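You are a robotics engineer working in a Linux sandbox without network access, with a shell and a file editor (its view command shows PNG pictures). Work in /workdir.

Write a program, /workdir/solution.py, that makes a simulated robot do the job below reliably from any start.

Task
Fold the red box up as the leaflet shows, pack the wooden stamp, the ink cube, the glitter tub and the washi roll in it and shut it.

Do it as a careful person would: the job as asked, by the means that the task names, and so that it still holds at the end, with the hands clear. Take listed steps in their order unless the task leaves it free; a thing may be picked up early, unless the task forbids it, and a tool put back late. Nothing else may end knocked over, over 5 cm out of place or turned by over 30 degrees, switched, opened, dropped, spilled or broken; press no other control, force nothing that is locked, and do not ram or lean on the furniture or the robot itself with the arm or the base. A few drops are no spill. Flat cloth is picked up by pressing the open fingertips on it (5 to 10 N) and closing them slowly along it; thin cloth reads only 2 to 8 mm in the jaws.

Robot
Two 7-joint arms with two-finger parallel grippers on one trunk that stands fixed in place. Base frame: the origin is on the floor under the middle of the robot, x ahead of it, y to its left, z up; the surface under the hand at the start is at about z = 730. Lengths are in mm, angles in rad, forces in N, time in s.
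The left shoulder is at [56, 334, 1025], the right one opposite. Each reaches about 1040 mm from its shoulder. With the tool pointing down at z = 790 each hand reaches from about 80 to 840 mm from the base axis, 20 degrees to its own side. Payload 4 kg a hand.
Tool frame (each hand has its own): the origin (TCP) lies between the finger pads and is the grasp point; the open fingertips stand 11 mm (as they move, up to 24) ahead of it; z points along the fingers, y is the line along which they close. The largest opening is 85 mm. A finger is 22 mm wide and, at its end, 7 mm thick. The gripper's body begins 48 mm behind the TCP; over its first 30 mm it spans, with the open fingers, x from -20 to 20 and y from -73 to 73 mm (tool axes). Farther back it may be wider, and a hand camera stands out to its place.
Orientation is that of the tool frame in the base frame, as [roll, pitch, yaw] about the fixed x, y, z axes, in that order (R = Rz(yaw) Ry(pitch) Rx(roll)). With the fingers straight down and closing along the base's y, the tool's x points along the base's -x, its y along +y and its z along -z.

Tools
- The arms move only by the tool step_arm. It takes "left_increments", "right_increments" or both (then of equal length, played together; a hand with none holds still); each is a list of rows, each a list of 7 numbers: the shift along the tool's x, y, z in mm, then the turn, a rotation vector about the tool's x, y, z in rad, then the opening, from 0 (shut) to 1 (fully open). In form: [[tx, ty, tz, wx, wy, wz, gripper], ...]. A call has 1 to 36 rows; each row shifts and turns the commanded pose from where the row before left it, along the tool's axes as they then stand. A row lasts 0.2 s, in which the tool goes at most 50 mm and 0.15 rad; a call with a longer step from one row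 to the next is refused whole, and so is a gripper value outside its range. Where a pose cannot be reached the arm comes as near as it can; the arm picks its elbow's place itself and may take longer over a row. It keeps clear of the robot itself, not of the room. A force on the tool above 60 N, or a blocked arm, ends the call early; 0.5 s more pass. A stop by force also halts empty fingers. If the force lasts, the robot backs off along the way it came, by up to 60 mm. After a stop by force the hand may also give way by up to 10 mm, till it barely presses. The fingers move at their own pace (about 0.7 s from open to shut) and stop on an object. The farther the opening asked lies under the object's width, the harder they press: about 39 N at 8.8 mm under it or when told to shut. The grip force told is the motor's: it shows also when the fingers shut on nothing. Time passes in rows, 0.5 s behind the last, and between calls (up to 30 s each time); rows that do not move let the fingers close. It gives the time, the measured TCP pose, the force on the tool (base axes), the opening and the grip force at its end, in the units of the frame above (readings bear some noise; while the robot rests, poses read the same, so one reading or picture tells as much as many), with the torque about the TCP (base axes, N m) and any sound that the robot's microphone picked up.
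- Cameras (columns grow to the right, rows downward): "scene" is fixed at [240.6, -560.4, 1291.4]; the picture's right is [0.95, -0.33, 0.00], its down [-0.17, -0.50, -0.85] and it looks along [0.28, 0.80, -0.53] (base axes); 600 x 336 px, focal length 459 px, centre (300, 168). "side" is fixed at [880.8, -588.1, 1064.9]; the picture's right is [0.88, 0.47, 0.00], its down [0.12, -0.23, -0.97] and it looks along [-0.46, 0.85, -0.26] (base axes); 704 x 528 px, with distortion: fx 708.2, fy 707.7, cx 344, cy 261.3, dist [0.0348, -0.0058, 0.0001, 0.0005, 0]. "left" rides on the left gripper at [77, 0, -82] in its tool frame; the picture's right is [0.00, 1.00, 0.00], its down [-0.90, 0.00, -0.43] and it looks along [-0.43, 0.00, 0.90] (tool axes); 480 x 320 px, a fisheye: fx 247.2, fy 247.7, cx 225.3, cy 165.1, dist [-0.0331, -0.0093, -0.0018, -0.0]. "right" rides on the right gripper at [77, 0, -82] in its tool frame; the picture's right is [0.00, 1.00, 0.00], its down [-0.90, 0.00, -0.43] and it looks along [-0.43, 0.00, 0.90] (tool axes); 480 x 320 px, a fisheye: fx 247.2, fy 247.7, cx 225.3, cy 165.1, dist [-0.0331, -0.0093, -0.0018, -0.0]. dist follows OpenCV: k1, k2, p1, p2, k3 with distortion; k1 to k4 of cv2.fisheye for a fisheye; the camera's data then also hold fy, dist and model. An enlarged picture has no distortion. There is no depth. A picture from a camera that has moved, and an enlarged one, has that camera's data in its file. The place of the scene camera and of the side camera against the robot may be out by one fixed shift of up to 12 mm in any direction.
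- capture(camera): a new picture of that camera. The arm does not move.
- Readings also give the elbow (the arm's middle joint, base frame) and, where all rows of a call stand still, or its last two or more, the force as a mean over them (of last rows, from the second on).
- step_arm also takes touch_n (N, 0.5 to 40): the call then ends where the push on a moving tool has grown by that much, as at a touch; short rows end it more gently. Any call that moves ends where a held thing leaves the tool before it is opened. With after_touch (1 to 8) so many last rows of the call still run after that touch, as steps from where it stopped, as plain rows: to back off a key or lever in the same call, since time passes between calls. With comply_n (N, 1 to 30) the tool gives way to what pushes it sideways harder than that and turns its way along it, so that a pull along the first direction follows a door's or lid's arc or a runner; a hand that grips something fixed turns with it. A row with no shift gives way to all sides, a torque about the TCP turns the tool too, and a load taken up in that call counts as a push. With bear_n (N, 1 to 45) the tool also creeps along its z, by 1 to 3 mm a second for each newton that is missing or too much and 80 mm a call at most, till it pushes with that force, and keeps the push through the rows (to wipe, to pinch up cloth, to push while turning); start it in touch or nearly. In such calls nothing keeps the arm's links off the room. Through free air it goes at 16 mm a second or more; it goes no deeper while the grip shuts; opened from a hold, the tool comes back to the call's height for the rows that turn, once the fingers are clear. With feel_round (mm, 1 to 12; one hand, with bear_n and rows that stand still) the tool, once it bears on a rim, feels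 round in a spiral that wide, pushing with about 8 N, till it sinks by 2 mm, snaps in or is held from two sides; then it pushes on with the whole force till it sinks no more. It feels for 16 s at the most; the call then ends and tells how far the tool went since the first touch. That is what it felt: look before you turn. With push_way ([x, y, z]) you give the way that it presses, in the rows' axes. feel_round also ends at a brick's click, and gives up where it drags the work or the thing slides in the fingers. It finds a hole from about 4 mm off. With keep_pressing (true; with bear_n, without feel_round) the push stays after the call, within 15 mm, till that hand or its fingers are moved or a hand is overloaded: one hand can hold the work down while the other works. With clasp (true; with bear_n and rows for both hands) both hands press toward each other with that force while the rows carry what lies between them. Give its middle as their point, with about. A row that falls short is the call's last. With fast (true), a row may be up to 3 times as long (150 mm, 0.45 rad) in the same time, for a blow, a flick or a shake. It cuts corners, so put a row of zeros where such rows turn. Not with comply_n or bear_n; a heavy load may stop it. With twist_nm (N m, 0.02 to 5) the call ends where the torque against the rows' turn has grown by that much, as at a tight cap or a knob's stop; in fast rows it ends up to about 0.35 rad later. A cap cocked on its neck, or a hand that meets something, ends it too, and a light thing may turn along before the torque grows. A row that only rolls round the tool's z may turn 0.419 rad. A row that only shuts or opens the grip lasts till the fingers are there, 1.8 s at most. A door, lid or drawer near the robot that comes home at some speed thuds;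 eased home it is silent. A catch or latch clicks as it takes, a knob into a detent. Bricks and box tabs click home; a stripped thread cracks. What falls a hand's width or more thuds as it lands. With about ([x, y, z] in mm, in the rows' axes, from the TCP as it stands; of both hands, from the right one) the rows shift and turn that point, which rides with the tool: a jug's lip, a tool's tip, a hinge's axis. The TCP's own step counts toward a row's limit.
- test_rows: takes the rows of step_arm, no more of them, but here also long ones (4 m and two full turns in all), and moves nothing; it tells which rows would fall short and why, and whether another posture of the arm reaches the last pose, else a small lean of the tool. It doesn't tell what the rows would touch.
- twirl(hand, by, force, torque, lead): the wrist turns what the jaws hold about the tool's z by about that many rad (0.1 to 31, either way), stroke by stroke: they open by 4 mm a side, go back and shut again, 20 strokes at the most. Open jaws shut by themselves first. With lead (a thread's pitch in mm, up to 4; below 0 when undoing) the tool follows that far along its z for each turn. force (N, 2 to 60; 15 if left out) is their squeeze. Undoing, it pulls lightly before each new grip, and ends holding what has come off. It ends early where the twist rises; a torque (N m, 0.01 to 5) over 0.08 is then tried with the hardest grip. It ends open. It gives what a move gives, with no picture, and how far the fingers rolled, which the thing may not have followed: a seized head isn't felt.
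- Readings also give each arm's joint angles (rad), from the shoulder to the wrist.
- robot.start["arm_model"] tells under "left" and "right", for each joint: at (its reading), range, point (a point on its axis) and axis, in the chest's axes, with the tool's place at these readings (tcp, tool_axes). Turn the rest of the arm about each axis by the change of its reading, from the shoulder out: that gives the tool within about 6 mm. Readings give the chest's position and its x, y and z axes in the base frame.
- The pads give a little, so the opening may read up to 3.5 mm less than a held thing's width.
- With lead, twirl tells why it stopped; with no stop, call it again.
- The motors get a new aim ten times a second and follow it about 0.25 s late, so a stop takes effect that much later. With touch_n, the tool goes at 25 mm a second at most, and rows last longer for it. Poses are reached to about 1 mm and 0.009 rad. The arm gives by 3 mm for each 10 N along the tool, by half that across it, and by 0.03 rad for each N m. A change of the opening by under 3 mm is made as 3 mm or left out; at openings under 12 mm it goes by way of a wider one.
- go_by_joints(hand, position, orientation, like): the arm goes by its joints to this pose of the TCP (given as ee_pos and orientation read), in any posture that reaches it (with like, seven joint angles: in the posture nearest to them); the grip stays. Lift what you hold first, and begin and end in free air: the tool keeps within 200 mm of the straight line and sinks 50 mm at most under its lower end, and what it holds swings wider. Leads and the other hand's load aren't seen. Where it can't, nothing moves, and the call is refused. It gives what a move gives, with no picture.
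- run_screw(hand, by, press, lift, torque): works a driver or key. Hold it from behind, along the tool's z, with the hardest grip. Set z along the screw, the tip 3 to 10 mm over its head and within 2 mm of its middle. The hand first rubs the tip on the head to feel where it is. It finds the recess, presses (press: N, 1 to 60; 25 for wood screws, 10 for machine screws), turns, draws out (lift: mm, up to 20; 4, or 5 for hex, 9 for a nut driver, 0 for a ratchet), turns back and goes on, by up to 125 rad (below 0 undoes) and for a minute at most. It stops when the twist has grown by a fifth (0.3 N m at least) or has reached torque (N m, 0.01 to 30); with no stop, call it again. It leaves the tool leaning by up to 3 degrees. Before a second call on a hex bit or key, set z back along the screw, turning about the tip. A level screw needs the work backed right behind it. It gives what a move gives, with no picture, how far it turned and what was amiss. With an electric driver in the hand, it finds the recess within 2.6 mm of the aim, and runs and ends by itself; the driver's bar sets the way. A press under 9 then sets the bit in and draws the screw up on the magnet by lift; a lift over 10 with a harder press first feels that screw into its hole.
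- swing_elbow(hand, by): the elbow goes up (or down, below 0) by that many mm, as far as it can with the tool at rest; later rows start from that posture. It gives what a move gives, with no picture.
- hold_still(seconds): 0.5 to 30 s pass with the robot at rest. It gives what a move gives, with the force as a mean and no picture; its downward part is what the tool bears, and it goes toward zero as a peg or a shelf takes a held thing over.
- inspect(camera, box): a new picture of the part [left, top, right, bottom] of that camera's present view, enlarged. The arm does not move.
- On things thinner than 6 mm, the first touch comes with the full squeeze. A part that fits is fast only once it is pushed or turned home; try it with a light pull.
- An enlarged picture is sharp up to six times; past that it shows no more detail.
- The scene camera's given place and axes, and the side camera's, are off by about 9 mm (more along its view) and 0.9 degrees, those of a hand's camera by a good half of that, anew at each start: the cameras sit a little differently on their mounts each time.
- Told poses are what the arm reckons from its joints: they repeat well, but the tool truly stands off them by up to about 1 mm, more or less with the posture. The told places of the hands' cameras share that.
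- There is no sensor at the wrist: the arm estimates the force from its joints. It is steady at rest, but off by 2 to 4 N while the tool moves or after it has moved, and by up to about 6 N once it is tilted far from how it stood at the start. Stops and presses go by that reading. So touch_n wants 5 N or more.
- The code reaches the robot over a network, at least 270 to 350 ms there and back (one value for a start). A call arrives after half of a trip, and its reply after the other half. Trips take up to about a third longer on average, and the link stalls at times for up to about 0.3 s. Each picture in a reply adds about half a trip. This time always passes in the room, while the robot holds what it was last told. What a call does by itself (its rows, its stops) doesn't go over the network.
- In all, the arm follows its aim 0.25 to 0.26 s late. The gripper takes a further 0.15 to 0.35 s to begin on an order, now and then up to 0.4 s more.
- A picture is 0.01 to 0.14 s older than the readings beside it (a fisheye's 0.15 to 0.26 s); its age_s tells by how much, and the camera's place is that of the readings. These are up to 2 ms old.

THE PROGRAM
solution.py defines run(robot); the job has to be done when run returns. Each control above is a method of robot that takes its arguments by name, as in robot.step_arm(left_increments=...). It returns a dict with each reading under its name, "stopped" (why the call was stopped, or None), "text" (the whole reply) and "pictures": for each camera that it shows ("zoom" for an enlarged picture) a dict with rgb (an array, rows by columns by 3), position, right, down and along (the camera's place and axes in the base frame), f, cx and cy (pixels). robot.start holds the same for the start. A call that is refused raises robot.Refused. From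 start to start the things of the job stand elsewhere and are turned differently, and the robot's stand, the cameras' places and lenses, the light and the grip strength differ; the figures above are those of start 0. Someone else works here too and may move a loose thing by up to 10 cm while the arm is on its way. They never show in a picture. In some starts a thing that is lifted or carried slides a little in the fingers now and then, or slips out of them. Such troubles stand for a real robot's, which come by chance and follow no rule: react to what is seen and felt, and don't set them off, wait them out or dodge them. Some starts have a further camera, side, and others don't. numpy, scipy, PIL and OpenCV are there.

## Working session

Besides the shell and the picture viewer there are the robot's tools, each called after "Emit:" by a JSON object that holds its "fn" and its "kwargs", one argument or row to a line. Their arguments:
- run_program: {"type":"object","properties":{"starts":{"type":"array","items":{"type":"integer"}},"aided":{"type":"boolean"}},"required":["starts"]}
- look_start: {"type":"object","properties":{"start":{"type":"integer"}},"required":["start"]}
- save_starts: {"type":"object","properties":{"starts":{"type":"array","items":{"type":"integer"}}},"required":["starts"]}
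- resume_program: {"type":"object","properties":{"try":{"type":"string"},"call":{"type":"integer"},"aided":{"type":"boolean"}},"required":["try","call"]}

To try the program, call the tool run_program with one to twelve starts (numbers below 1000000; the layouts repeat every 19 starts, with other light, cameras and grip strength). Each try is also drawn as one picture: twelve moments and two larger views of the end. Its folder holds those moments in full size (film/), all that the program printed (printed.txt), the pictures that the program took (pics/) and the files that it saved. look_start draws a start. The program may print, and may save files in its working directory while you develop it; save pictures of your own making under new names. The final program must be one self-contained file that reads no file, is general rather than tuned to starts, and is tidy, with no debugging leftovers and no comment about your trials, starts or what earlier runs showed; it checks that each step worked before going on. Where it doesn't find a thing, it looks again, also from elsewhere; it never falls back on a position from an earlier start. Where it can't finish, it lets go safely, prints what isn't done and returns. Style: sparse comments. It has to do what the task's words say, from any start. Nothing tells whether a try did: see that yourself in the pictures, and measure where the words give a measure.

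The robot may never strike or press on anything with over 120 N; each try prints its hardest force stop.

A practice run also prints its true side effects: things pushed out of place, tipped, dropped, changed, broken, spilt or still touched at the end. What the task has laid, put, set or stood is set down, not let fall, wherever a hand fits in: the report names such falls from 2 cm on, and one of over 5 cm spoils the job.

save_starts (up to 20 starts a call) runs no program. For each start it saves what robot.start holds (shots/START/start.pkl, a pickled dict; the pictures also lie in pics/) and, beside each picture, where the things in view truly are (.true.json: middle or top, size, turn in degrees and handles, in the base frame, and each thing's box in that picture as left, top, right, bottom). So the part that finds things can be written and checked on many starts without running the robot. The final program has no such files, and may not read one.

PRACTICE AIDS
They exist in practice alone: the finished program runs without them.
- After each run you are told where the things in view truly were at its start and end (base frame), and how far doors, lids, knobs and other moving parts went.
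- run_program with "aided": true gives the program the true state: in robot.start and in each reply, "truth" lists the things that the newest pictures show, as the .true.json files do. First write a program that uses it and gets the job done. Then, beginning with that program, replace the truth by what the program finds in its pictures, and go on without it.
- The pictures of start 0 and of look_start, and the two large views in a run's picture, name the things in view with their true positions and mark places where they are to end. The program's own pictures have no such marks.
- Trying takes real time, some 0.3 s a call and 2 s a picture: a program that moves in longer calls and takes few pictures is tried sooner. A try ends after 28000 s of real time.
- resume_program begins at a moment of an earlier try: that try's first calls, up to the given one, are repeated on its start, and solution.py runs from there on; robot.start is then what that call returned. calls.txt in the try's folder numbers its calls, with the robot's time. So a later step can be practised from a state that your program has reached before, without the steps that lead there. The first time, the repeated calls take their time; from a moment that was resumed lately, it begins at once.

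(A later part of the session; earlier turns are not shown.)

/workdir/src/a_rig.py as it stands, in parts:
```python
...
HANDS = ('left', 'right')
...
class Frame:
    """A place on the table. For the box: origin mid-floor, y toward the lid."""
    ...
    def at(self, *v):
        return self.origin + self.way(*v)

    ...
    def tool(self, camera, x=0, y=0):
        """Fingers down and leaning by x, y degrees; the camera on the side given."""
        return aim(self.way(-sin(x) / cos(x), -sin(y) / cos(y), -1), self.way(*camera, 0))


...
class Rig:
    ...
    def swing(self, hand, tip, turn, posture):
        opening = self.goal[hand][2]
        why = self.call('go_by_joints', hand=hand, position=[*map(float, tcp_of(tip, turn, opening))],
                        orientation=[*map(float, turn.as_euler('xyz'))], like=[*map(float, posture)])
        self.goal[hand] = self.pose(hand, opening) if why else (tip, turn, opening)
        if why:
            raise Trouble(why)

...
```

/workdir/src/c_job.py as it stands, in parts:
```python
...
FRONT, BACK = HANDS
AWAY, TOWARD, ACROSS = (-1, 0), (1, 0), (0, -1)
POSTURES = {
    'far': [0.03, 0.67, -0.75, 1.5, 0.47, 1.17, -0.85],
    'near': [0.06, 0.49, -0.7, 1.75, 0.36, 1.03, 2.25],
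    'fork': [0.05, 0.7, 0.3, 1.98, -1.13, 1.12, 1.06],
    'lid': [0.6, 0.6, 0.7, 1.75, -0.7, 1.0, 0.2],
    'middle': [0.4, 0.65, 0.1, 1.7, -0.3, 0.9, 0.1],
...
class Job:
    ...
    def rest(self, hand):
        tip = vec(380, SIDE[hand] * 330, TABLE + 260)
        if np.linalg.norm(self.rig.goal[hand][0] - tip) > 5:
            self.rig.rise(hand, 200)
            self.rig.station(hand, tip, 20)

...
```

View /workdir/runs/063_start100/film.png

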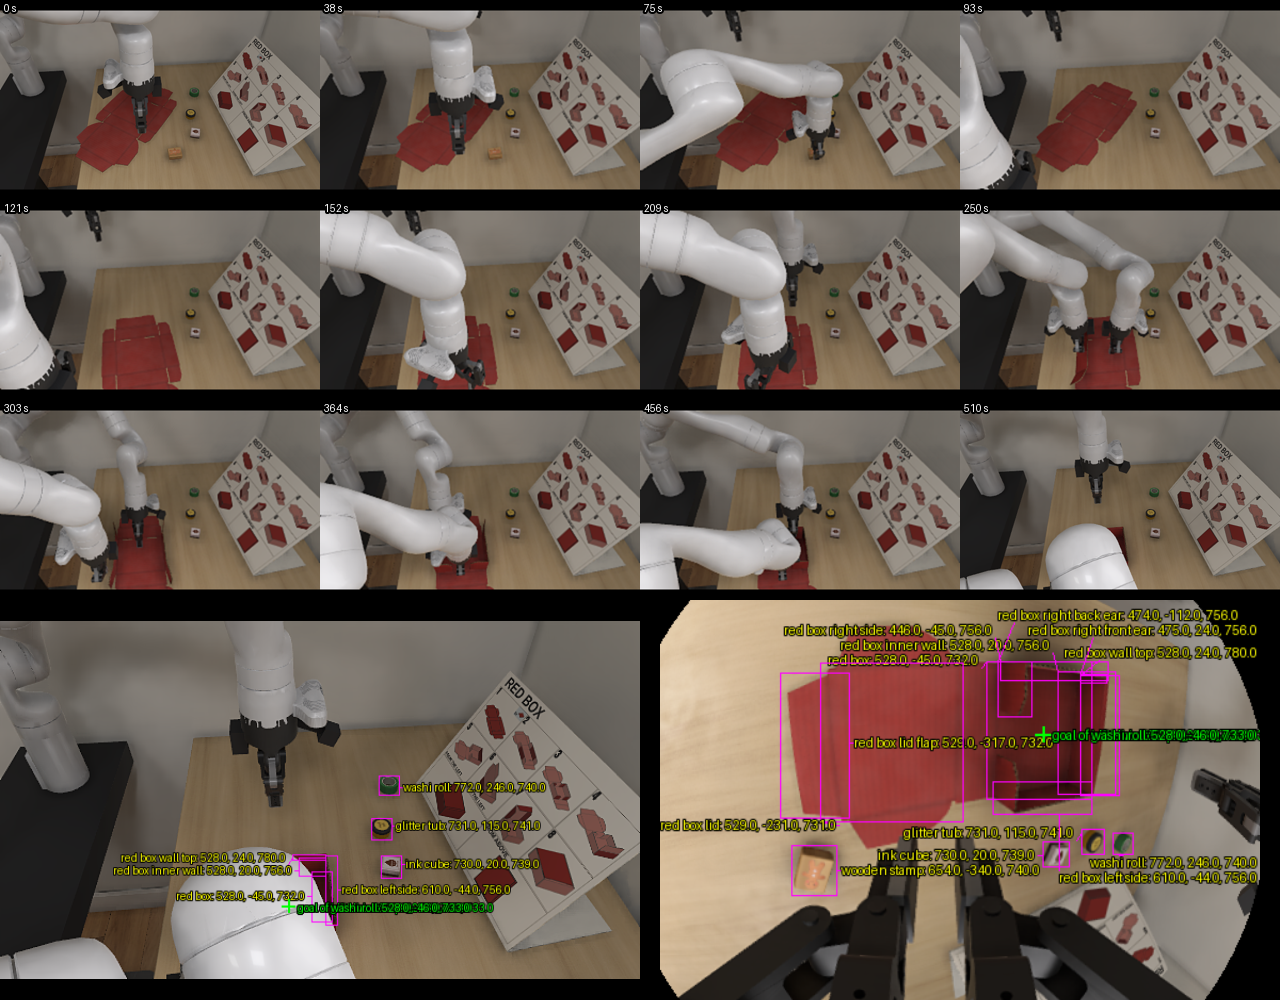

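```bash
cd /workdir && ls && sed -n 1,330p src/a_rig.py
```

```text
arm.py
cam.py
dry.py
dry2.py
ev.py
exp
lib.py
logs.py
mk.sh
mkstate.py
mock.py
mont.py
old
pics
post.py
pp.sh
runs
shots
show.py
solution.py
src
start0
v
"""Folds the red mailer box, packs the four things in it and shuts it."""
import itertools
import re

import cv2
import numpy as np
from scipy.spatial.transform import Rotation as Rot

TABLE = 730.0
CARD = 2.6
UP = np.array([0.0, 0.0, 1.0])
HANDS = ('left', 'right')
SIDE = {'left': 1, 'right': -1}
SHOULDER = {hand: np.array([56.0, side * 334, 1025]) for hand, side in SIDE.items()}


class Trouble(Exception):
    pass


def vec(*v):
    return np.array(v, float).ravel()


def sin(a):
    return np.sin(np.radians(a))


def cos(a):
    return np.cos(np.radians(a))


def unit(v):
    return vec(v) / np.linalg.norm(v)


def wrap(a, period=360):
    return (a + period / 2) % period - period / 2


def aim(z, x):
    z = unit(z)
    y = unit(np.cross(z, x))
    return Rot.from_matrix(np.c_[np.cross(y, z), y, z])


class Frame:
    """A place on the table. For the box: origin mid-floor, y toward the lid."""

    def __init__(self, x, y, yaw):
        self.x, self.y, self.yaw = x, y, yaw
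        self.origin = vec(x, y, TABLE)
        self.axes = Rot.from_euler('z', yaw, degrees=True).as_matrix()

    def at(self, *v):
        return self.origin + self.way(*v)

    def way(self, *v):
        return self.axes @ vec(*v)

    def local(self, p):
        return (p - self.origin) @ self.axes

    def tool(self, camera, x=0, y=0):
        """Fingers down and leaning by x, y degrees; the camera on the side given."""
        return aim(self.way(-sin(x) / cos(x), -sin(y) / cos(y), -1), self.way(*camera, 0))


# ---------------------------------------------------------------- arms

def tip_ahead(opening):
    return np.sqrt(57.15 ** 2 - (opening / 2 - 6.3) ** 2) - 33.35


def tcp_of(tip, turn, opening):
    return tip - turn.apply([0, 0, tip_ahead(opening)])


def tip_drop(turn):
    """How far the lowest corner of the shut fingers lies under their middle."""
    m = turn.as_matrix()
    return 11 * abs(m[2, 0]) + 7.5 * abs(m[2, 1])


def clearance(tip, turn, opening, points, load=11):
    """Room between the points and a hand, with all that it sweeps on its way in."""
    x, y, z = turn.inv().apply(points - tip).T
    ahead = np.interp(-z, [44, 46, 78, 80], [load, 20, 20, 40])
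    aside = np.interp(-z, [0, 44, 46, 75], [*(opening / 2 + vec(8, 13, 33)), 75])
    camera = np.max([abs(x - 50) - 52, abs(y) - 18, z + 98], axis=0)
    return np.minimum(np.maximum(abs(x) - ahead, abs(y) - aside), camera).min()


def to_shoulder(hand, p):
    return (SHOULDER[hand] - p) * [1, 1, 0]


def stretch(hand, p):
    return np.linalg.norm(to_shoulder(hand, p))


def overreach(hand, tip, turn):
    """How much too far from the shoulder the wrist would lie."""
    return np.linalg.norm(tip - turn.apply([0, 0, 330]) - SHOULDER[hand]) - 728


def inward(hand, p):
    x, y, _ = to_shoulder(hand, p)
    return np.degrees(np.arctan2(SIDE[hand] * y, -x))


def heading(hand, p, twist):
    """Bearing of the camera, turned inward by twist from facing its own shoulder."""
    return 180 + SIDE[hand] * (twist - inward(hand, p))


def twist_of(hand, p, bearing):
    return (SIDE[hand] * (bearing - 180) + inward(hand, p)) % 360


def upright(bearing, lean=0):
    """Fingers down, the camera toward the bearing, the hand leaning that way."""
    way = vec(cos(bearing), sin(bearing), 0)
    return aim(-UP * cos(lean) - way * sin(lean), way)


class Rig:
    """Moves the hands through poses: (middle of the fingertips, rotation, opening)."""

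    def __init__(self, robot):
        self.robot, self.reply = robot, robot.start
        self.goal = {h: self.pose(h, np.clip(self.width(h), 0, 85)) for h in HANDS}
        self.laden = False
        self.clicks = 0

    def pose(self, hand, opening):
        turn = Rot.from_euler('xyz', self.reply[hand + '_orientation'])
        return vec(self.reply[hand + '_ee_pos']) + turn.apply([0, 0, tip_ahead(opening)]), turn, opening

    def tip(self, hand):
        return self.pose(hand, self.goal[hand][2])[0]

    def give(self, hand):
        return self.tip(hand) - self.goal[hand][0]

    def width(self, hand):
        return self.reply[hand + '_grip_width']

    def holds(self, hand):
        return self.width(hand) > self.goal[hand][2] + 1.5

    def call(self, name, **args):
        self.reply = getattr(self.robot, name)(**args)
        self.clicks += sum(line.count('click') for line in self.reply['text'].splitlines() if 'heard' in line)
        return self.reply['stopped']

    @staticmethod
    def subdivide(pose, path, step):
        poses = []
        for end in path:
            spin = (pose[1].inv() * end[1]).as_rotvec()
            n = int(max(np.linalg.norm(tcp_of(*end) - tcp_of(*pose)) / step, np.linalg.norm(spin) / 0.13)) + 1
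            poses += [(pose[0] + (end[0] - pose[0]) * t, pose[1] * Rot.from_rotvec(spin * t),
                       pose[2] + (end[2] - pose[2]) * t) for t in np.arange(1, n + 1) / n]
            pose = end
        return poses

    @staticmethod
    def row(a, b):
        back = a[1].inv()
        return [*map(float, back.apply(tcp_of(*b) - tcp_of(*a))), *map(float, (back * b[1]).as_rotvec()),
                float(np.clip(b[2] / 85, 0, 1))]

    def move(self, paths, step=40, **guard):
        """Returns False where a guarded move touched something or the load was lost."""
        todo = {h: self.subdivide(self.goal[h], path, step) for h, path in paths.items()}
        while any(todo.values()):
            n, rows = min(36, max(map(len, todo.values()))), {}
            for h, poses in todo.items():
                run = [self.goal[h]] + poses[:n]
                run += run[-1:] * (n + 1 - len(run))
                rows[h + '_increments'] = [self.row(a, b) for a, b in zip(run, run[1:])]
                self.goal[h] = run[-1]
            why = self.call('step_arm', **rows, **guard)
            short = 'out of reach' in self.reply['text']
            if not why and not short:
                todo = {h: poses[n:] for h, poses in todo.items()}
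                continue
            found = re.search(r'row (\d+)', why or '') or re.search(r'in row (\d+)', self.reply['text'])
            done = int(found[1]) - 1 if found else n - 1
            rest = {h: todo.get(h, [])[done:] or [self.goal[h]] for h in HANDS}
            for h in HANDS if why else paths:
                self.goal[h] = self.pose(h, rest[h][0][2])
            lost = 'left the tool' in (why or '')
            if lost and not self.laden:
                # Letting go of card that was only pressed on is told as a loss, too.
                todo = {h: self.subdivide(self.goal[h], rest[h][:1], 10) + rest[h][1:] for h in HANDS}
            elif lost or (why and guard):
                return False
            else:
                raise Trouble(why or 'a pose was out of reach')
        return True

    def go(self, hand, tip, turn=None, opening=None, **how):
        _, old_turn, old_opening = self.goal[hand]
        pose = tip, old_turn if turn is None else turn, old_opening if opening is None else opening
        return self.move({hand: [pose]}, **how)

    def by(self, hand, shift, **how):
        return self.go(hand, self.goal[hand][0] + shift, **how)

    def grip(self, hand, opening):
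        tip, turn, old = self.goal[hand]
        return self.go(hand, tip + turn.apply([0, 0, tip_ahead(opening) - tip_ahead(old)]), opening=opening)

    def wait(self, seconds):
        self.call('hold_still', seconds=seconds)

    def swing(self, hand, tip, turn, posture):
        opening = self.goal[hand][2]
        why = self.call('go_by_joints', hand=hand, position=[*map(float, tcp_of(tip, turn, opening))],
                        orientation=[*map(float, turn.as_euler('xyz'))], like=[*map(float, posture)])
        self.goal[hand] = self.pose(hand, opening) if why else (tip, turn, opening)
        if why:
            raise Trouble(why)

    def station(self, hand, tip, twist):
        """Fingers down, elbow up, in the arm's own upright plane."""
        posture = [np.radians(inward(hand, tip)), 0.5, 0, 1.6, 0, 1.05, 3.1 - np.radians(twist)]
        self.swing(hand, tip, upright(heading(hand, tip, twist)), posture)

    def carry(self, hand, stops, twists, lean):
        """Through the stops; the wrist turns from one twist to the other where reach allows it."""
        opening, tips = self.goal[hand][2], [self.goal[hand][0], *stops]
        ends = np.r_[0, np.cumsum(np.linalg.norm(np.diff(tips, axis=0), axis=1) + 1)]
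        path, twist = [], twists[0]
        for s in np.union1d(ends[1:], np.linspace(0, ends[-1], 5)[1:-1]):
            tip = vec([np.interp(s, ends, c) for c in np.transpose(tips)])
            due = np.interp(s, [0, ends[-2] or ends[-1]], twists)
            if s == ends[-1] or overreach(hand, tip, upright(heading(hand, tip, due), lean)) < -5:
                twist = due
            path.append((tip, upright(heading(hand, tip, twist), lean), opening))
        return self.move({hand: path}, step=25)

    def rise(self, hand, height):
        tip, turn, _ = self.goal[hand]
        if tip[2] < TABLE + height - 1:
            tip = vec(*tip[:2], TABLE + height)
            self.go(hand, tip + unit(to_shoulder(hand, tip)) * 1.1 * max(0, overreach(hand, tip, turn)))

    def press(self, hand, spot, turn, depth):
        floor = spot + UP * (CARD + tip_drop(turn))
        self.go(hand, floor + UP * 6, turn, 0)
        self.go(hand, floor - UP * depth, step=7)

    def ease(self, hand, rise=0):
        tip, (_, turn, opening) = self.tip(hand), self.goal[hand]
        self.move({hand: [(tip + UP * 4, turn, opening), (tip + UP * 15, turn, opening)]}, step=10)
        if rise:
            self.by(hand, UP * rise)
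```

```bash
cd /workdir && sed -n 520,700p src/c_job.py && sed -n 185,205p runs/063_start100/calls.txt
```

```text
                          for a, r in ((120, 42), (100, 44), (80, 48), (60, 58), (50, 85))]})
        rig.go(FRONT, box.at(-45, -170, 150), box.tool(AWAY), 32)
        self.locate(*({WALL_TOP: 6, INNER_WALL: a} for a in (70, 50, 25, 4)))
        return self.folds[WALL_TOP] + self.folds[INNER_WALL] > 40

    def bear_down(self, poses):
        """Takes the front hand through the poses; where the inner wall jams on the ears, it begins again."""
        rig, done, jams = self.rig, 1, 0
        while done < len(poses):
            rig.move({FRONT: [poses[done]]}, step=4)
            done += 1
            if rig.reply[FRONT + '_contact_force'][2] > 20: self.note('F', rig.reply[FRONT + '_contact_force'][2])  #DEV
            if rig.reply[FRONT + '_contact_force'][2] > 35:
                rig.move({FRONT: [poses[0]]}, step=8)
                done, jams = 1, jams + 1
            if jams > 5:
                raise Trouble('the inner wall jams on the ears')

    def fold_front(self):
        """Stands the front wall up, rolls the inner wall over the ears and clicks its tabs home."""
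        rig, box, x = self.rig, self.box, -45
        turn, leaning = box.tool(AWAY), box.tool(TOWARD, 0, 24)
        rig.move({FRONT: [(box.at(0, -186, 90), turn, 0)], BACK: [(box.at(0, 42, 90), leaning, 0)]})
        self.locate()
        rig.press(BACK, self.box.at(0, 39, 0), leaning, 19)
        if not any(self.fold_inner_wall() for _ in range(3)):
            raise Trouble('the inner wall does not stay bent')
        box = self.box

        def fork(y, z, lean, opening=32):
            tip = box.at(x, y + cos(lean) * opening / 2, z + sin(lean) * opening / 2)
            return tip, box.tool(AWAY, 0, -lean), opening

        def arc(a):
            return fork(-71.5 - 44 * cos(a) - 1.3 * sin(a), max(6, 1.3 + 44 * sin(a) - 1.3 * cos(a)),
                        np.interp(a, [0, 50, 90], [45, 40, 15]))
        rig.swing(FRONT, *fork(-175, 130, 45)[:2], POSTURES['fork'])
        rig.move({FRONT: [fork(-178, 50, 45), fork(-178, 7, 45)]})
        rig.move({FRONT: [fork(-125, 6, 45)]}, step=10)
        rig.move({FRONT: [arc(a) for a in np.linspace(5, 90, 12)]}, step=6)
        self.bear_down([arc(90), fork(-72.3, 36, 7), fork(-72.3, 32, 3), fork(-72.3, 28, 0), fork(-72.3, 24, 0, 25),
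                        fork(-72.3, 20, 0, 18), (box.at(x, -67, 20), turn, 0)])
        rig.wait(1)
        self.note('pinch', rig.width(FRONT), box.local(rig.tip(FRONT)), rig.clicks)  #DEV
        rig.ease(BACK, 60)
        box = self.box = Frame(*box.at(0, box.local(rig.tip(FRONT))[1] + 68.3, 0)[:2], box.yaw)
        rig.go(BACK, box.at(40, 20, 80))
        for _ in range(3):
            rig.move({BACK: [(box.at(60, -68, z), leaning, 0) for z in (80, 62)]})
            self.bear_down([(box.at(x, -68, z), turn, opening)
                            for z, opening in ((35, 20), (22, 14), (15, 14), (9, 14))])
            rig.grip(FRONT, 9.5)
            rig.go(BACK, box.at(60, -66, 36), step=4)
            rig.grip(FRONT, 8)
            self.peek()  #DEV
            rig.wait(3)
            self.note('lock', rig.width(FRONT), rig.clicks)  #DEV
            rig.ease(BACK, 30)
            if rig.clicks >= 2:
                break
        rig.by(BACK, box.way(0, 150, 40))
        rig.grip(FRONT, 35)
        rig.by(FRONT, UP * 140)
        rig.grip(FRONT, 0)
        self.locked = {key for key in PANELS if key[0] in TRAY}
        self.folds.update(dict.fromkeys(self.locked, 89.5))
        self.locate(*({FRONT_WALL: a, WALL_TOP: b, INNER_WALL: c}
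                      for a, b, c in ((89.5, 89.5, 89.5), (50, 25, 80), (50, 60, 40))))
        if self.folds[FRONT_WALL] < 80:
            raise Trouble('the tabs of the front wall do not hold')
        self.folds.update(dict.fromkeys(self.locked, 89.5))
        rig.go(FRONT, self.box.at(0, -63, 70))
        rig.go(FRONT, self.box.at(0, -63, 35), step=4)
        rig.wait(4)
        rig.ease(FRONT, 85)

    def rock_tray(self):
        """Pins the back wall to the table and rocks the tray up against it."""
        rig, box = self.rig, self.box
        turn, leaning = box.tool(AWAY, 0, -15), box.tool(AWAY, 0, 40)
        rig.go(BACK, box.at(0, 230, 150))
        rig.swing(BACK, box.at(0, 140, 150), box.tool(AWAY, 0, 20), POSTURES['lid'])
        rig.swing(FRONT, box.at(0, -95, 150), turn, POSTURES['middle'])
        self.locate()
        rig.go(BACK, self.box.at(0, 104, 70), leaning)
        rig.press(BACK, self.box.at(0, 104, 0), leaning, 22)
        self.locate()
        box = self.box

        def pushing(a, squeeze=6, z=12):
            y, u = squeeze - 144.3, z - 1.3
            return box.at(0, 71.5 + y * cos(a) + u * sin(a) - np.interp(a, [60, 90], [7.2, 3]),
                          u * cos(a) - y * sin(a) - 0.6), turn, 0
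        rig.move({FRONT: [pushing(0, -12, 70), pushing(0, -12)]})
        rig.move({FRONT: [pushing(0)]}, step=5)
        rig.move({FRONT: [pushing(a) for a in np.r_[2.5:20:2.5, 20:89:17j]]}, step=8)
        self.peek()  #DEV
        rig.wait(2)
        rig.move({FRONT: [pushing(a) for a in np.linspace(89, 42, 10)] + [pushing(42, -8), pushing(42, -30)]}, step=10)
        rig.go(FRONT, box.at(0, -110, 190))
        rig.ease(BACK)
        rig.move({BACK: [(box.at(0, y, z), box.tool(AWAY, 0, lean), 0)
                         for y, z, lean in ((106, 25, 15), (112, 60, 5), (120, 90, 0))]}, step=12)
        rig.move({BACK: [(box.at(0, y, z), box.tool(AWAY), 0) for y, z in ((120, 200), (300, 200), (330, 130))]})
        rig.go(FRONT, box.at(0, 60, 190))
        self.locate(*({BACK_WALL: a, FLOOR: tipped * a} for a in (39, 20, 0) for tipped in (1, 0)))
        return self.folds[BACK_WALL] > 25

    def fold_back(self):
        if not any(self.rock_tray() for _ in range(2)):
            raise Trouble('the back wall does not stay up')

    def fold_lid(self):
        rig = self.rig
        turn, leaning = self.box.tool(AWAY), self.box.tool(AWAY, 0, -30)
        rig.move({FRONT: [(self.box.at(0, 110, 150), leaning, 0), (self.box.at(0, 150, 80), leaning, 0)]})
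        rig.go(FRONT, self.box.at(0, 165, 12), step=12)
        rig.press(FRONT, self.box.at(0, 165, 0), leaning, 22)
        self.folds[FLOOR] = self.folds[BACK_WALL]
        for s in (1, -1):
            across = (self.box.local(rig.tip(BACK))[0], s * 132)
            rig.move({BACK: [(self.box.at(x, 270, 110), turn, 0) for x in across]})
            self.locate()
            self.crease(BACK, ('wing', s), (s * 114.5, 215), (s, 0), turn, 38, 157, 91)
        rig.go(BACK, self.box.at(-110, 270, 110))
        rig.go(BACK, self.box.at(0, 300, 110), self.box.tool((0, 1)))
        self.locate()
        self.crease(BACK, FLAP, (0, 290), (0, 1), self.box.tool((0, 1)), 37, 127, 71)
        rig.go(BACK, self.box.at(0, 330, 120), turn)
        self.locate()
        box = self.box
        rig.ease(FRONT)
        rig.move({FRONT: [(box.at(0, 66 + 99 * cos(a), 6 + 99 * sin(a)), leaning, 0) for a in np.linspace(10, 85, 10)]
                  + [(box.at(0, y, z), box.tool(AWAY, 0, lean), 0)
                     for y, z, lean in ((10, 90, -10), (0, 60, -5), (0, 6, 0))]}, step=8)
        rig.by(FRONT, UP * 150)
        self.folds[FLOOR] = 0
        self.locate()

    def lid_angle(self):
        self.locate(*({BACK_WALL: a, LID: b, FLAP: c} for a, b, c in
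                      ((87, 93, 86), (87, 83, 90), (85, 65, 72), (70, 50, 72), (50, 45, 72), (45, 20, 72))))
        return self.folds[BACK_WALL] + self.folds[LID] - 87

    def tuck_flap(self):
        """One hand braces the tray and tucks the flap in; the other brings the lid over."""
        rig = self.rig
        self.rest(FRONT)
        self.rest(BACK)
        rig.swing(BACK, self.box.at(0, 330, 220), self.box.tool(AWAY), POSTURES['lid'])
        rig.swing(FRONT, self.box.at(0, -78, 160), self.box.tool(ACROSS, 0, -8), POSTURES['brace'])
        rig.move({FRONT: [(self.box.at(0, -30, 140), self.box.tool(ACROSS, 0, -8), 50)],
                  BACK: [(self.box.at(0, 330, 120), self.box.tool(AWAY), 0)]})
        self.locate()
        box = self.box
        pushing, spanning = box.tool(AWAY, 0, 35), box.tool(AWAY, 0, 30)

        def edge(y, z, lean):
            return box.at(0, y - 11 * cos(lean), z - 11 * sin(lean)), box.tool(ACROSS, 0, -lean), 50

        def on_lid(a, r=72):
            return box.at(0, 71.5 - r * sin(a) + 9 * cos(a), 49.3 + r * cos(a) + 6 * sin(a)), pushing, 0

        def span(a, opening=85):
            y = max(0, 71.5 - 77 * sin(a))
            z = 49.3 + ((71.5 - y) * cos(a) + 1.3) / sin(a)
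            return box.at(0, y + opening / 2 * cos(30), z - opening / 2 * sin(30)), spanning, opening
        rig.move({FRONT: [edge(-67, 100, 18), edge(-67, 61, 18)]})
        rig.move({FRONT: [edge(-67, 42, 18)]}, step=5)
        rig.go(BACK, box.at(0, 310, 15), pushing)
        rig.move({BACK: [(box.at(0, *p), pushing, 0) for p in ((200, 20), (135, 15), (110, 25), (80, 35))]}, step=12)
        self.peek()  #DEV
        rig.move({BACK: [on_lid(10, 30), on_lid(20), on_lid(35), on_lid(48)]}, step=10)
        rig.move({BACK: [span(50, opening) for opening in np.linspace(14, 85, 12)] + [span(a) for a in (54, 58, 61)]})
        self.peek()  #DEV
        rig.move({FRONT: [edge(-67, 56, 18), edge(-85, 64, 14)]}, step=5)
        rig.move({BACK: [span(a) for a in (64, 66, 68)]})
        rig.move({FRONT: [edge(y, z, 12) for y, z in ((-76, 64), (-70, 59.5), (-64, 56.5), (-58, 55))]}, step=3)
        self.peek()  #DEV
        rig.move({BACK: [span(a) for a in (70, 72, 74, 76, 77)]})
        rig.move({FRONT: [edge(-64, 55, 12)], BACK: [span(78), span(81)]}, step=3)
185 483.5 s step_arm
186 485.6 s step_arm
187 487.3 s step_arm
188 488.9 s step_arm
189 489.2 s capture
190 489.7 s capture
191 491.6 s step_arm
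192 494.2 s step_arm
193 499.0 s hold_still
194 500.6 s step_arm
195 502.2 s step_arm
196 503.8 s step_arm
197 505.7 s step_arm
198 506.9 s step_arm
199 508.4 s step_arm
200 509.6 s step_arm
```

```bash
cd /workdir && sed -n 700,900p src/c_job.py; cat runs/063_start100/printed.txt; cat mk.sh; cat src/d_dev.py; cat mkstate.py
```

```text
        rig.move({FRONT: [edge(-64, 55, 12)], BACK: [span(78), span(81)]}, step=3)
        rig.move({FRONT: [edge(-100, 70, 12)]})
        rig.by(BACK, box.way(0, 12, 5), step=5)
        rig.by(BACK, box.way(0, 10, 60))

    def press_lid(self):
        rig, box = self.rig, self.box
        rig.move({BACK: [(box.at(0, -40, z), box.tool(AWAY, 0, 15), 0) for z in (130, 85)],
                  FRONT: [(box.at(0, -180, 120), box.tool(ACROSS), 50)]})
        rig.go(BACK, box.at(0, -44, 50), step=4)
        rig.wait(5)
        rig.ease(BACK, 100)
        rig.go(BACK, box.at(-40, 150, 170), box.tool(AWAY))
        rig.wait(10)

    def shut_lid(self):
        for _ in range(3):
            self.tuck_flap()
            for _ in range(3):
                if self.lid_angle() < 72:
                    break
                self.press_lid()
                if self.lid_angle() > 87:
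                    return
        raise Trouble('the lid does not stay shut')

    def let_go(self):
        rig = self.rig
        for hand in HANDS:
            if rig.laden and rig.holds(hand):
                rig.go(hand, vec(*rig.tip(hand)[:2], TABLE + 6), step=5, touch_n=9)
        rig.laden = False
        for hand in HANDS:
            rig.grip(hand, min(85, rig.width(hand) + 15))
            rig.rise(hand, 200)


def run(robot):
    job = Job(robot)
    steps = [('finding the box and the things', job.find_all), ('laying the blank flat and straight', job.prepare),
             ('folding the sides', job.fold_sides), ('folding the ears', job.fold_ears),
             ('locking the front wall', job.fold_front), ('folding the back wall', job.fold_back),
             ("folding the lid's wings and flap", job.fold_lid), ('packing the four things', job.pack),
             ('shutting the lid', job.shut_lid)]
    try:
        while steps:
            job.note('==', steps[0][1].__name__)  #DEV
            steps[0][1]()
            steps.pop(0)
        print('The box is folded, packed and shut.')
    except (Trouble, robot.Refused) as trouble:
        print(f'Stopped: {trouble}. Not done:', '; '.join(name for name, _ in steps))
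    try:
        job.let_go()
    except (Trouble, robot.Refused) as trouble:
        print('The hands could not be drawn clear:', trouble)
    job.dump()  #DEV
Stopped: it found no way there; nothing moved. Not done: folding the back wall; folding the lid's wings and flap; packing the four things; shutting the lid
#!/bin/sh
# mk.sh [experiment file] ; mk.sh final
if [ "$1" = final ]; then cat src/a_rig.py src/b_eyes.py src/c_job.py | grep -v '#DEV' > solution.py
else cat src/a_rig.py src/b_eyes.py src/c_job.py src/d_dev.py $1 > solution.py; fi
python -c "import ast;ast.parse(open('solution.py').read())"


import pickle,time
np.set_printoptions(precision=1,suppress=True)
LOG=[];JOB=[]
def truebox(T):
    P=[];W=[]
    M={'':(0,0),' lid flap':(0,272.4),' inner wall':(0,-150.2),' lid':(0,186.3),' wall top':(0,-123),' front wall':(0,-95.4),' back wall':(0,95.6)}
    for n,v in M.items():
        t=T.get('red box'+n)
        if t and t['centre'][2]<732.5: P.append(v);W.append(t['centre'][:2])
    if not P: return None
    P=np.array(P)@[1,1j];W=np.array(W)@[1,1j]
    r=np.sum((W-W.mean())*np.conj(P-P.mean())) if np.ptp(P.imag)>170 or 'red box' not in T else np.exp(1j*np.radians(T['red box']['yaw']))
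    if not abs(r): return None
    r/=abs(r);o=W.mean()-r*P.mean()
    return Frame(o.real,o.imag,np.degrees(np.angle(r)))
SHORT={'left front ear':'FE-','right front ear':'FE+','left back ear':'BE-','right back ear':'BE+','front wall':'FW','inner wall':'IW','wall top':'WT','back wall':'BW','left lid wing':'W-','right lid wing':'W+','lid flap':'flap','lid':'L','left side':'S-','right side':'S+'}
AB=lambda k:''.join(w[0] for w in k[0].split()).upper()+{1:'+',-1:'-',0:''}[k[1]] if k[0] not in('flap','floor') else k[0]
_init=Job.__init__
def _i(s,robot):
    JOB[:]=[s];s.step='';s.old={};s.T={};s.oldbox=None;_init(s,robot)
def _note(s,*a):
    if a[0]=='==': s.step=a[1];print('\n==',a[1],'t=%.0f'%s.rig.reply['clock'],end=' ')
    else: print('|',*['%.1f'%v if isinstance(v,float) else str(np.round(v).astype(int).tolist()).replace(' ','') if isinstance(v,np.ndarray) else v for v in a],end=' ')
def _tell(s,T):
    now={SHORT[n[8:]]:round(t['now']) for n,t in T.items() if 'now' in t and n[8:] in SHORT}
    ch={n:v for n,v in now.items() if abs(v-s.old.get(n,0))>2.5};s.old.update(ch)
    if ch: print(*[f'{n}={v}' for n,v in ch.items()],end=' ')
def _peek(s):
    if PEEK and 'truth' in s.rig.robot.start: s.tell({t['name']:t for h in HANDS for t in s.rig.robot.capture(camera=h)['truth']})
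def _dump(s):
    print('\nend t=%.0f'%s.rig.reply['clock']);pickle.dump(LOG,open('log.pkl','wb'))
PEEK=False
Job.__init__=_i;Job.note=_note;Job.tell=_tell;Job.peek=_peek;Job.dump=_dump
def _snap(s,h):
    r=s.rig.robot.capture(camera=h);T={t['name']:t for t in r.get('truth',[])};j=JOB[0];rig=s.rig
    if LOG and LOG[-1]['clock']!=rig.reply['clock']: j.T={}
    j.T.update(T)
    LOG.append(dict(cam=h,pic={k:v for k,v in r['pictures'][h].items() if k!='rgb'},png=cv2.imencode('.png',r['pictures'][h]['rgb'])[1],truth=T,folds=dict(j.folds),box=j.box and (j.box.x,j.box.y,j.box.yaw),mounts=dict(s.mounts),things={n:(t.x,t.y,t.yaw) for n,t in j.things.items()},step=j.step,clock=rig.reply['clock'],poses={k:(rig.reply[k+'_ee_pos'],rig.reply[k+'_orientation'],rig.width(k)) for k in HANDS}))
    j.tell(T);return View(r['pictures'][h],h,rig.reply)
Eyes.snap=_snap
_box=Eyes.box
def _b(s,views,place,shapes,loose,calibrating=False):
    f=_box(s,views,place,shapes,loose,calibrating);j=JOB[0];tb=truebox(j.T)
    if not f: print(f'<{len(LOG)-1} NOFIT>',end=' ');return f
    o=['%s~%.0f'%(AB(k),f.folds[k]) for k,v in loose.items() if v==10];p=vec(f.box.x,f.box.y,f.box.yaw%360)
    if j.oldbox is None or abs(p-j.oldbox).max()>6: j.oldbox=p;o.append('box(%d,%d,%d)'%tuple(p))
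    if f.support<.75 or calibrating: o.append('sup%.2f/%d'%(f.support,f.found))
    if tb and (np.linalg.norm(tb.origin-f.box.origin)>3.5 or abs(wrap(tb.yaw-f.box.yaw))>1.5): o.append('ERR(%.0f,%.0f,%.1f)'%(*(f.box.origin-tb.origin)[:2],wrap(f.box.yaw-tb.yaw)))
    if o: print(f'<{len(LOG)-1}',*o,end='> ')
    return f
Eyes.box=_b
_things=Eyes.things
def _t(s,views,expected,names,doubt,within):
    R=_things(s,views,expected,names,doubt,within);T=JOB[0].T
    o=['%s-ERR%.0f'%(n[:2],d) for n,p in R.items() if n in T for d in [np.hypot(p.x-T[n]['centre'][0],p.y-T[n]['centre'][1])] if d>7]
    o+=['%s-moved%.0f'%(n[:2],d) for n,p in R.items() if n in expected for d in [np.linalg.norm(p.origin-expected[n].origin)] if d>12]
    o+=[n[:2]+'-unseen' for n in names if n not in R and (len(names)<4 or not expected)]
    if o: print(f'<{len(LOG)-1}',*o,end='> ')
    return R
Eyes.things=_t
_call=Rig.call
def _c(s,name,**a):
    why=_call(s,name,**a)
    ex=[l for l in s.reply['text'].split('\n') if l and not l.startswith(('stops so far','clock','left_','right_','chest','left joints','right joints'))]
    if ex and not ('left the tool' in ex[0] and not s.laden): print('!'+' / '.join(ex)[:90],end=' ')
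    return why
Rig.call=_c
"""mkstate.py run idx : snippet that restores a job's state from the log entry idx"""
import sys,pickle,glob,numpy as np
L=pickle.load(open(glob.glob(f'runs/{sys.argv[1]}*/log.pkl')[0],'rb'));e=L[int(sys.argv[2])]
print('def restore(robot):\n    j=Job(robot)')
print('    j.box=Frame(%.2f,%.2f,%.2f);j.bench=Frame(460,-45,180);j.nearest=300'%tuple(e['box']))
print('    j.folds=%r'%{k:round(float(v),1) for k,v in e['folds'].items()})
print('    j.eyes.mounts={%s}'%','.join('%r:vec(%s)'%(h,np.round(m,3).tolist()) for h,m in e['mounts'].items()))
print('    j.things={%s}'%','.join('%r:Frame(%.1f,%.1f,%.1f)'%(n,*t) for n,t in e['things'].items()))
print('    return j')
print('''def st(j,tag,hand=FRONT):
    T={t['name']:t for h in HANDS for t in j.rig.robot.capture(camera=h)['truth']};r=j.rig
    b=T.get('red box')
    print('\\n',tag,*['%s=%.0f'%(SHORT[n[8:]],t['now']) for n,t in T.items() if 'now' in t and n[8:] in SHORT and t['now']>3],b and (b['centre'],b['yaw']),'tip',j.box.local(r.tip(hand)),'w%.1f'%r.width(hand),'F',np.round(vec(r.reply[hand+'_contact_force'])@j.box.axes),r.clicks,end=' ');return T''')
```

```bash
cd /workdir && sed -n 1,200p src/c_job.py; grep -n "swing\|station" src/c_job.py
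```

```text
# ---------------------------------------------------------------- the job

FRONT, BACK = HANDS
AWAY, TOWARD, ACROSS = (-1, 0), (1, 0), (0, -1)
POSTURES = {
    'far': [0.03, 0.67, -0.75, 1.5, 0.47, 1.17, -0.85],
    'near': [0.06, 0.49, -0.7, 1.75, 0.36, 1.03, 2.25],
    'fork': [0.05, 0.7, 0.3, 1.98, -1.13, 1.12, 1.06],
    'lid': [0.6, 0.6, 0.7, 1.75, -0.7, 1.0, 0.2],
    'middle': [0.4, 0.65, 0.1, 1.7, -0.3, 0.9, 0.1],
    'brace': [0.3, 0.7, 0.0, 1.7, -0.3, 0.9, -1.6],
}
CAMERA = {FRONT: AWAY, BACK: TOWARD}
FINGER_ROOM = [(155, 0), (-155, 0), (140, 215), (-140, 215), (-45, -220), (-45, -270), (0, 330)]
FOOTPRINT = [(-3, 130, 124), (-140, 83, 35), (195, 115, 48), (200, 76, 91)]
SLOTS = [(33, 32, 90), (40, 24, 0), (-33, 32, 90), (-40, 24, 0), (33, -27, 90), (-33, -27, 90)]
SPARE_SLOTS = sorted(itertools.product(range(-55, 56, 5), range(-40, 48, 5), (90, 0)), key=lambda s: -np.hypot(*s[:2]))
# Twist of the wrists, shift to the left, height, and the least score at which a thing counts as seen.
LOOKOUTS = [(30, 0, 260, 0.58), (200, 0, 260, 0.58), (30, -150, 210, 0.52), (200, -150, 210, 0.5),
            (110, 60, 210, 0.45), (290, -80, 210, 0.42)]
FLOOR, FRONT_WALL, WALL_TOP, INNER_WALL, BACK_WALL, LID, FLAP = (key for key in PANELS if key[1] == 0)


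def drag_path(start, goal, direct):
    """Poses of the blank, turned about its middle on the way, or at a pivot nearer to the robot."""
    a, b = start.at(0, 55, 0), goal.at(0, 55, 0)
    turn = wrap(goal.yaw - start.yaw)
    pivot = b - vec(min(60, abs(turn)), 0, 0)
    keys = [(a, 0), (b, 1)] if direct else [(a, 0), (pivot, 0), (pivot, 1), (b, 1)]
    path = [start]
    for (p, s), (q, t) in zip(keys, keys[1:]):
        n = int(np.linalg.norm(q - p) / 20 + abs(turn * (t - s)) / 6) + 1
        for k in np.arange(1, n + 1) / n:
            yaw = start.yaw + turn * (s + (t - s) * k)
            path.append(Frame(*(p + (q - p) * k - Frame(0, 0, yaw).way(0, 55, 0))[:2], yaw))
    return path


def drag_leg(path, hand, y, side, nearest):
    """Places and bearings of a hand that presses on the blank, as far along the path as it can go."""
    leg, first = [], path[0].at(0, y, 0)
    for before, frame in zip(path[:1] + path, path):
        turned, p = frame.yaw - path[0].yaw, frame.at(0, y, 0)
        # Friction turns the blank only about a point far from the fingers, and they slip as it does.
        if abs(turned) > 45 or np.linalg.norm(p - before.at(0, y, 0)) < 2.6 * abs(frame.yaw - before.yaw):
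            break
        p, bearing = first + 1.06 * (p - first), path[0].yaw + side + 1.3 * turned
        camera = p + 100 * vec(cos(bearing), sin(bearing), 0)
        if (not 310 < stretch(hand, p) < 685 or p[0] < nearest or camera[0] > 705 or camera[1] > 430
                or not 12 < twist_of(hand, p, bearing) < 330):
            break
        leg.append((p, bearing))
    return leg


def drag_plan(start, goal, nearest):
    """The whole path, and the hand and leg that go farthest along it."""
    for direct in (True, False) if abs(wrap(goal.yaw - start.yaw)) < 60 else (False,):
        path, plans = drag_path(start, goal, direct), []
        for hand, y, side in itertools.product(HANDS, (272, -147, 0), (90, -90, 70, 110, -70, -110)):
            leg = drag_leg(path, hand, y, side, nearest)
            worth = len(leg) - 0.5 * (y == 0) - 0.6 * (abs(side) != 90)
            plans.append((worth, -stretch(hand, start.at(0, y, 0)), hand, leg))
        hand, leg = max(plans, key=lambda plan: plan[:2])[2:]
        if len(leg) >= min(len(path), 5):
            break
    if len(leg) < 2:
        raise Trouble('the blank lies out of reach')
    return path, hand, leg


def gap_to_blank(frame, points):
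    p = frame.local(points)[..., :2]
    return np.min([np.linalg.norm(np.maximum(abs(p - [0, y]) - half, 0), axis=-1) for y, *half in FOOTPRINT], axis=0)


def room(path, points):
    """Distance of points from all that the blank sweeps and from where the fingers will work."""
    gaps = [gap_to_blank(frame, points) for frame in path] + [gap_to_blank(path[-1], points) - 14]
    gaps += [np.linalg.norm(path[-1].local(points)[..., :2] - spot, axis=-1) - 24 for spot in FINGER_ROOM]
    return np.min(gaps, axis=0)


class Job:
    def __init__(self, robot):
        self.rig = Rig(robot)
        self.eyes = Eyes(self.rig)
        self.box = self.bench = self.nearest = self.found_anew = None
        self.folds, self.locked = dict.fromkeys(PANELS, 0.0), set()
        self.things = {}

    # ------------------------------------------------------------ looking

    def look(self):
        return [self.eyes.snap(h) for h in HANDS]

    def locate(self, *changes):
        """Finds the box again, with whichever of the changes to its folds fits the pictures best."""
        rig, shapes = self.rig, [{**self.folds, **change} for change in changes or [{}]]
        loose = {key: 4 for key, angle in self.folds.items() if abs(angle) > 3 and key not in self.locked}
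        loose.update({key: 10 for change in changes for key in change})
        free = {h: [pose] for h, pose in rig.goal.items() if pose[0][2] > TABLE + 55}
        for lift in (0, 50, 110):
            rig.move({h: [(tip + UP * lift, turn, opening)] for h, [(tip, turn, opening)] in free.items() if lift})
            views = self.look()
            rig.move(free if lift else {})
            fit = self.eyes.box(views, self.box, shapes, loose)
            if fit:
                self.box, self.folds = fit.box, fit.folds
                return views
        raise Trouble('the box was not found again')

    def stays(self, key, angle):
        """Whether a creased panel has stayed near that angle. Creasing a side splays its ears."""
        ears = {(ear, key[1]): -12 for ear in ('front ear', 'back ear') if key[0] == 'side'}
        self.locate(*({key: a, **ears} for a in (angle, angle - 20, 45, 25, 6)))
        return self.folds[key] > angle - 6.5

    def notice(self, views, names=KINDS, doubt=0.62, within=130):
        seen = self.eyes.things(views, self.things, names, doubt, within)
        self.things.update(seen)
        return set(seen)

    def rest(self, hand):
        tip = vec(380, SIDE[hand] * 330, TABLE + 260)
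        if np.linalg.norm(self.rig.goal[hand][0] - tip) > 5:
            self.rig.rise(hand, 200)
            self.rig.station(hand, tip, 20)

    def survey(self, twist, shift, height):
        rig = self.rig
        for h in sorted(HANDS, key=lambda h: SIDE[h] * rig.goal[h][0][1]):
            rig.rise(h, 200)
            rig.station(h, vec(530, 40 + SIDE[h] * 210 + shift, TABLE + height), twist)
        return self.look()

    def search(self, names):
        for *lookout, doubt in LOOKOUTS:
            if names:
                names = set(names) - self.notice(self.survey(*lookout), names, doubt, np.inf)
        if names:
            raise Trouble('not found: the ' + ', the '.join(names))

    def find_all(self):
        views = self.look() + self.survey(*LOOKOUTS[0][:3])
        for *lookout, _ in LOOKOUTS[1:]:
            views += self.survey(*lookout)
            fit = self.eyes.box(views, None, [self.folds], {}, calibrating=True)
            if fit:
                break
        else:
            raise Trouble('the box was not found')
        self.box = fit.box
        self.bench = Frame(np.clip(self.box.x - 5, 460, 500), -45, 180)
        self.nearest = self.box.at(0, 55, 0)[0] - 110
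        self.search(set(KINDS) - self.notice(views))

    # ------------------------------------------------------------ loose things

    def obstacles(self, name):
        """Points on whatever stands up from the table, but for the named thing."""
        rim = placed(panel_places(self.box, self.folds), ..., RIM)
        others = [outline(n, place) + UP * 22 for n, place in self.things.items() if n != name]
        return np.vstack([rim[rim[:, 2] > TABLE + 10], *others])

    def grasp_for(self, name, hand, near=None):
        """Twist, lean and width of the grasp that is in reach and leaves the fingers most room."""
        thing, (a, b, _), points = self.things[name], KINDS[name], self.obstacles(name)
        if name in ROUND:
            choices = [(twist, a) for twist in range(15, 350, 15)]
        else:
            choices = [(twist_of(hand, thing.origin, thing.yaw + 90 * k), (b, a)[k % 2]) for k in range(4)]
        beyond, rated = max(0, stretch(hand, thing.origin) - 690), []
        for twist, width in choices:
            twist = np.clip(twist, 8, 348)
            bearing = heading(hand, thing.origin, twist)
            lean = np.clip(beyond / 6.2 / (cos(twist) + 1e-6), -18, 18) * (abs(cos(twist)) > 0.3)
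            gap = clearance(thing.origin + UP * 8, upright(bearing, lean), width + 28, points)
            ahead = thing.x + max(50 * abs(sin(bearing)), 70 * cos(bearing))
            cost = (0.05 * abs(twist - 45) + max(abs(lean), lean ** 2 / 8) + 5 * (beyond - 6.2 * lean * cos(twist))
                    + 3 * max(0, 12 - gap) + 20 * max(0, 3 - gap) + 0.7 * max(0, ahead - max(690, thing.x))
                    + (0 if near is None else 2 * abs(twist - near)))
            rated.append((cost, twist, lean, width))
        return min(rated)[1:]

    def pick(self, name, hand):
        """Returns the wrist's twist and lean with the thing lifted, or None."""
        rig = self.rig
        self.rest(HANDS[hand == 'left'])
        rig.rise(hand, 200)
        twist, lean, width = self.grasp_for(name, hand)
        spot, seen = self.things[name].origin, {self.found_anew}
        start = spot + to_shoulder(hand, spot) * max(0, 1 - 600 / stretch(hand, spot))
        rig.station(hand, start + UP * 200, twist)

        def above(height):
            place = self.things[name].origin
            turn = upright(heading(hand, place, twist), lean)
            return place + UP * 8 - turn.apply([0, 0, height]), turn, width + 28
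        for height in (90, 40):
128:            self.rig.station(hand, tip, 20)
134:            rig.station(h, vec(530, 40 + SIDE[h] * 210 + shift, TABLE + height), twist)
194:        rig.station(hand, start + UP * 200, twist)
335:        rig.station(hand, spot + UP * 200, twist_of(hand, spot, bearing))
370:                rig.station(h, self.box.at(0, 55 - SIDE[h] * 145, 200), twists[h == BACK])
372:        rig.swing(FRONT, self.box.at(-60, -100, 180), self.box.tool(AWAY), POSTURES['far'])
373:        rig.swing(BACK, self.box.at(80, 120, 180), self.box.tool(TOWARD), POSTURES['near'])
556:        rig.swing(FRONT, *fork(-175, 130, 45)[:2], POSTURES['fork'])
601:        rig.swing(BACK, box.at(0, 140, 150), box.tool(AWAY, 0, 20), POSTURES['lid'])
602:        rig.swing(FRONT, box.at(0, -95, 150), turn, POSTURES['middle'])
669:        rig.swing(BACK, self.box.at(0, 330, 220), self.box.tool(AWAY), POSTURES['lid'])
670:        rig.swing(FRONT, self.box.at(0, -78, 160), self.box.tool(ACROSS, 0, -8), POSTURES['brace'])
```

```bash
cd /workdir && cat > exp/sw1.py <<'EOF'

def run(robot):
    j=Job(robot);rig=j.rig
    box=j.box=Frame(528,-45,180)
    def show(t):
        r=rig.reply
        print('\n',t,*[(h,np.round(r[h+'_ee_pos']).tolist(),np.round(r[h+'_orientation'],2).tolist(),np.round(r[h+'_joint angles'],2).tolist(),np.round(r[h+'_elbow']).tolist()) for h in HANDS])
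    show('start')
    print([[round(x,2) for x in q['range']] for q in robot.start.get('arm_model',{}).get('right',{}).get('joints',[])] if isinstance(robot.start.get('arm_model',{}).get('right'),dict) else None)
    def attempt(t,f):
        try:
            f();show(t+' OK');return True
        except robot.Refused as e:
            print('\n',t,'refused',e);return False
    target=lambda: rig.swing(BACK, box.at(0, 140, 150), box.tool(AWAY, 0, 20), POSTURES['lid'])
    if attempt('direct',target): return
    attempt('rest back',lambda: j.rest(BACK))
    if attempt('after rest back',target): return
    attempt('rest front',lambda: j.rest(FRONT))
    if attempt('after rest both',target): return
EOF
./mk.sh exp/sw1.py
```

```text
(no output)
```

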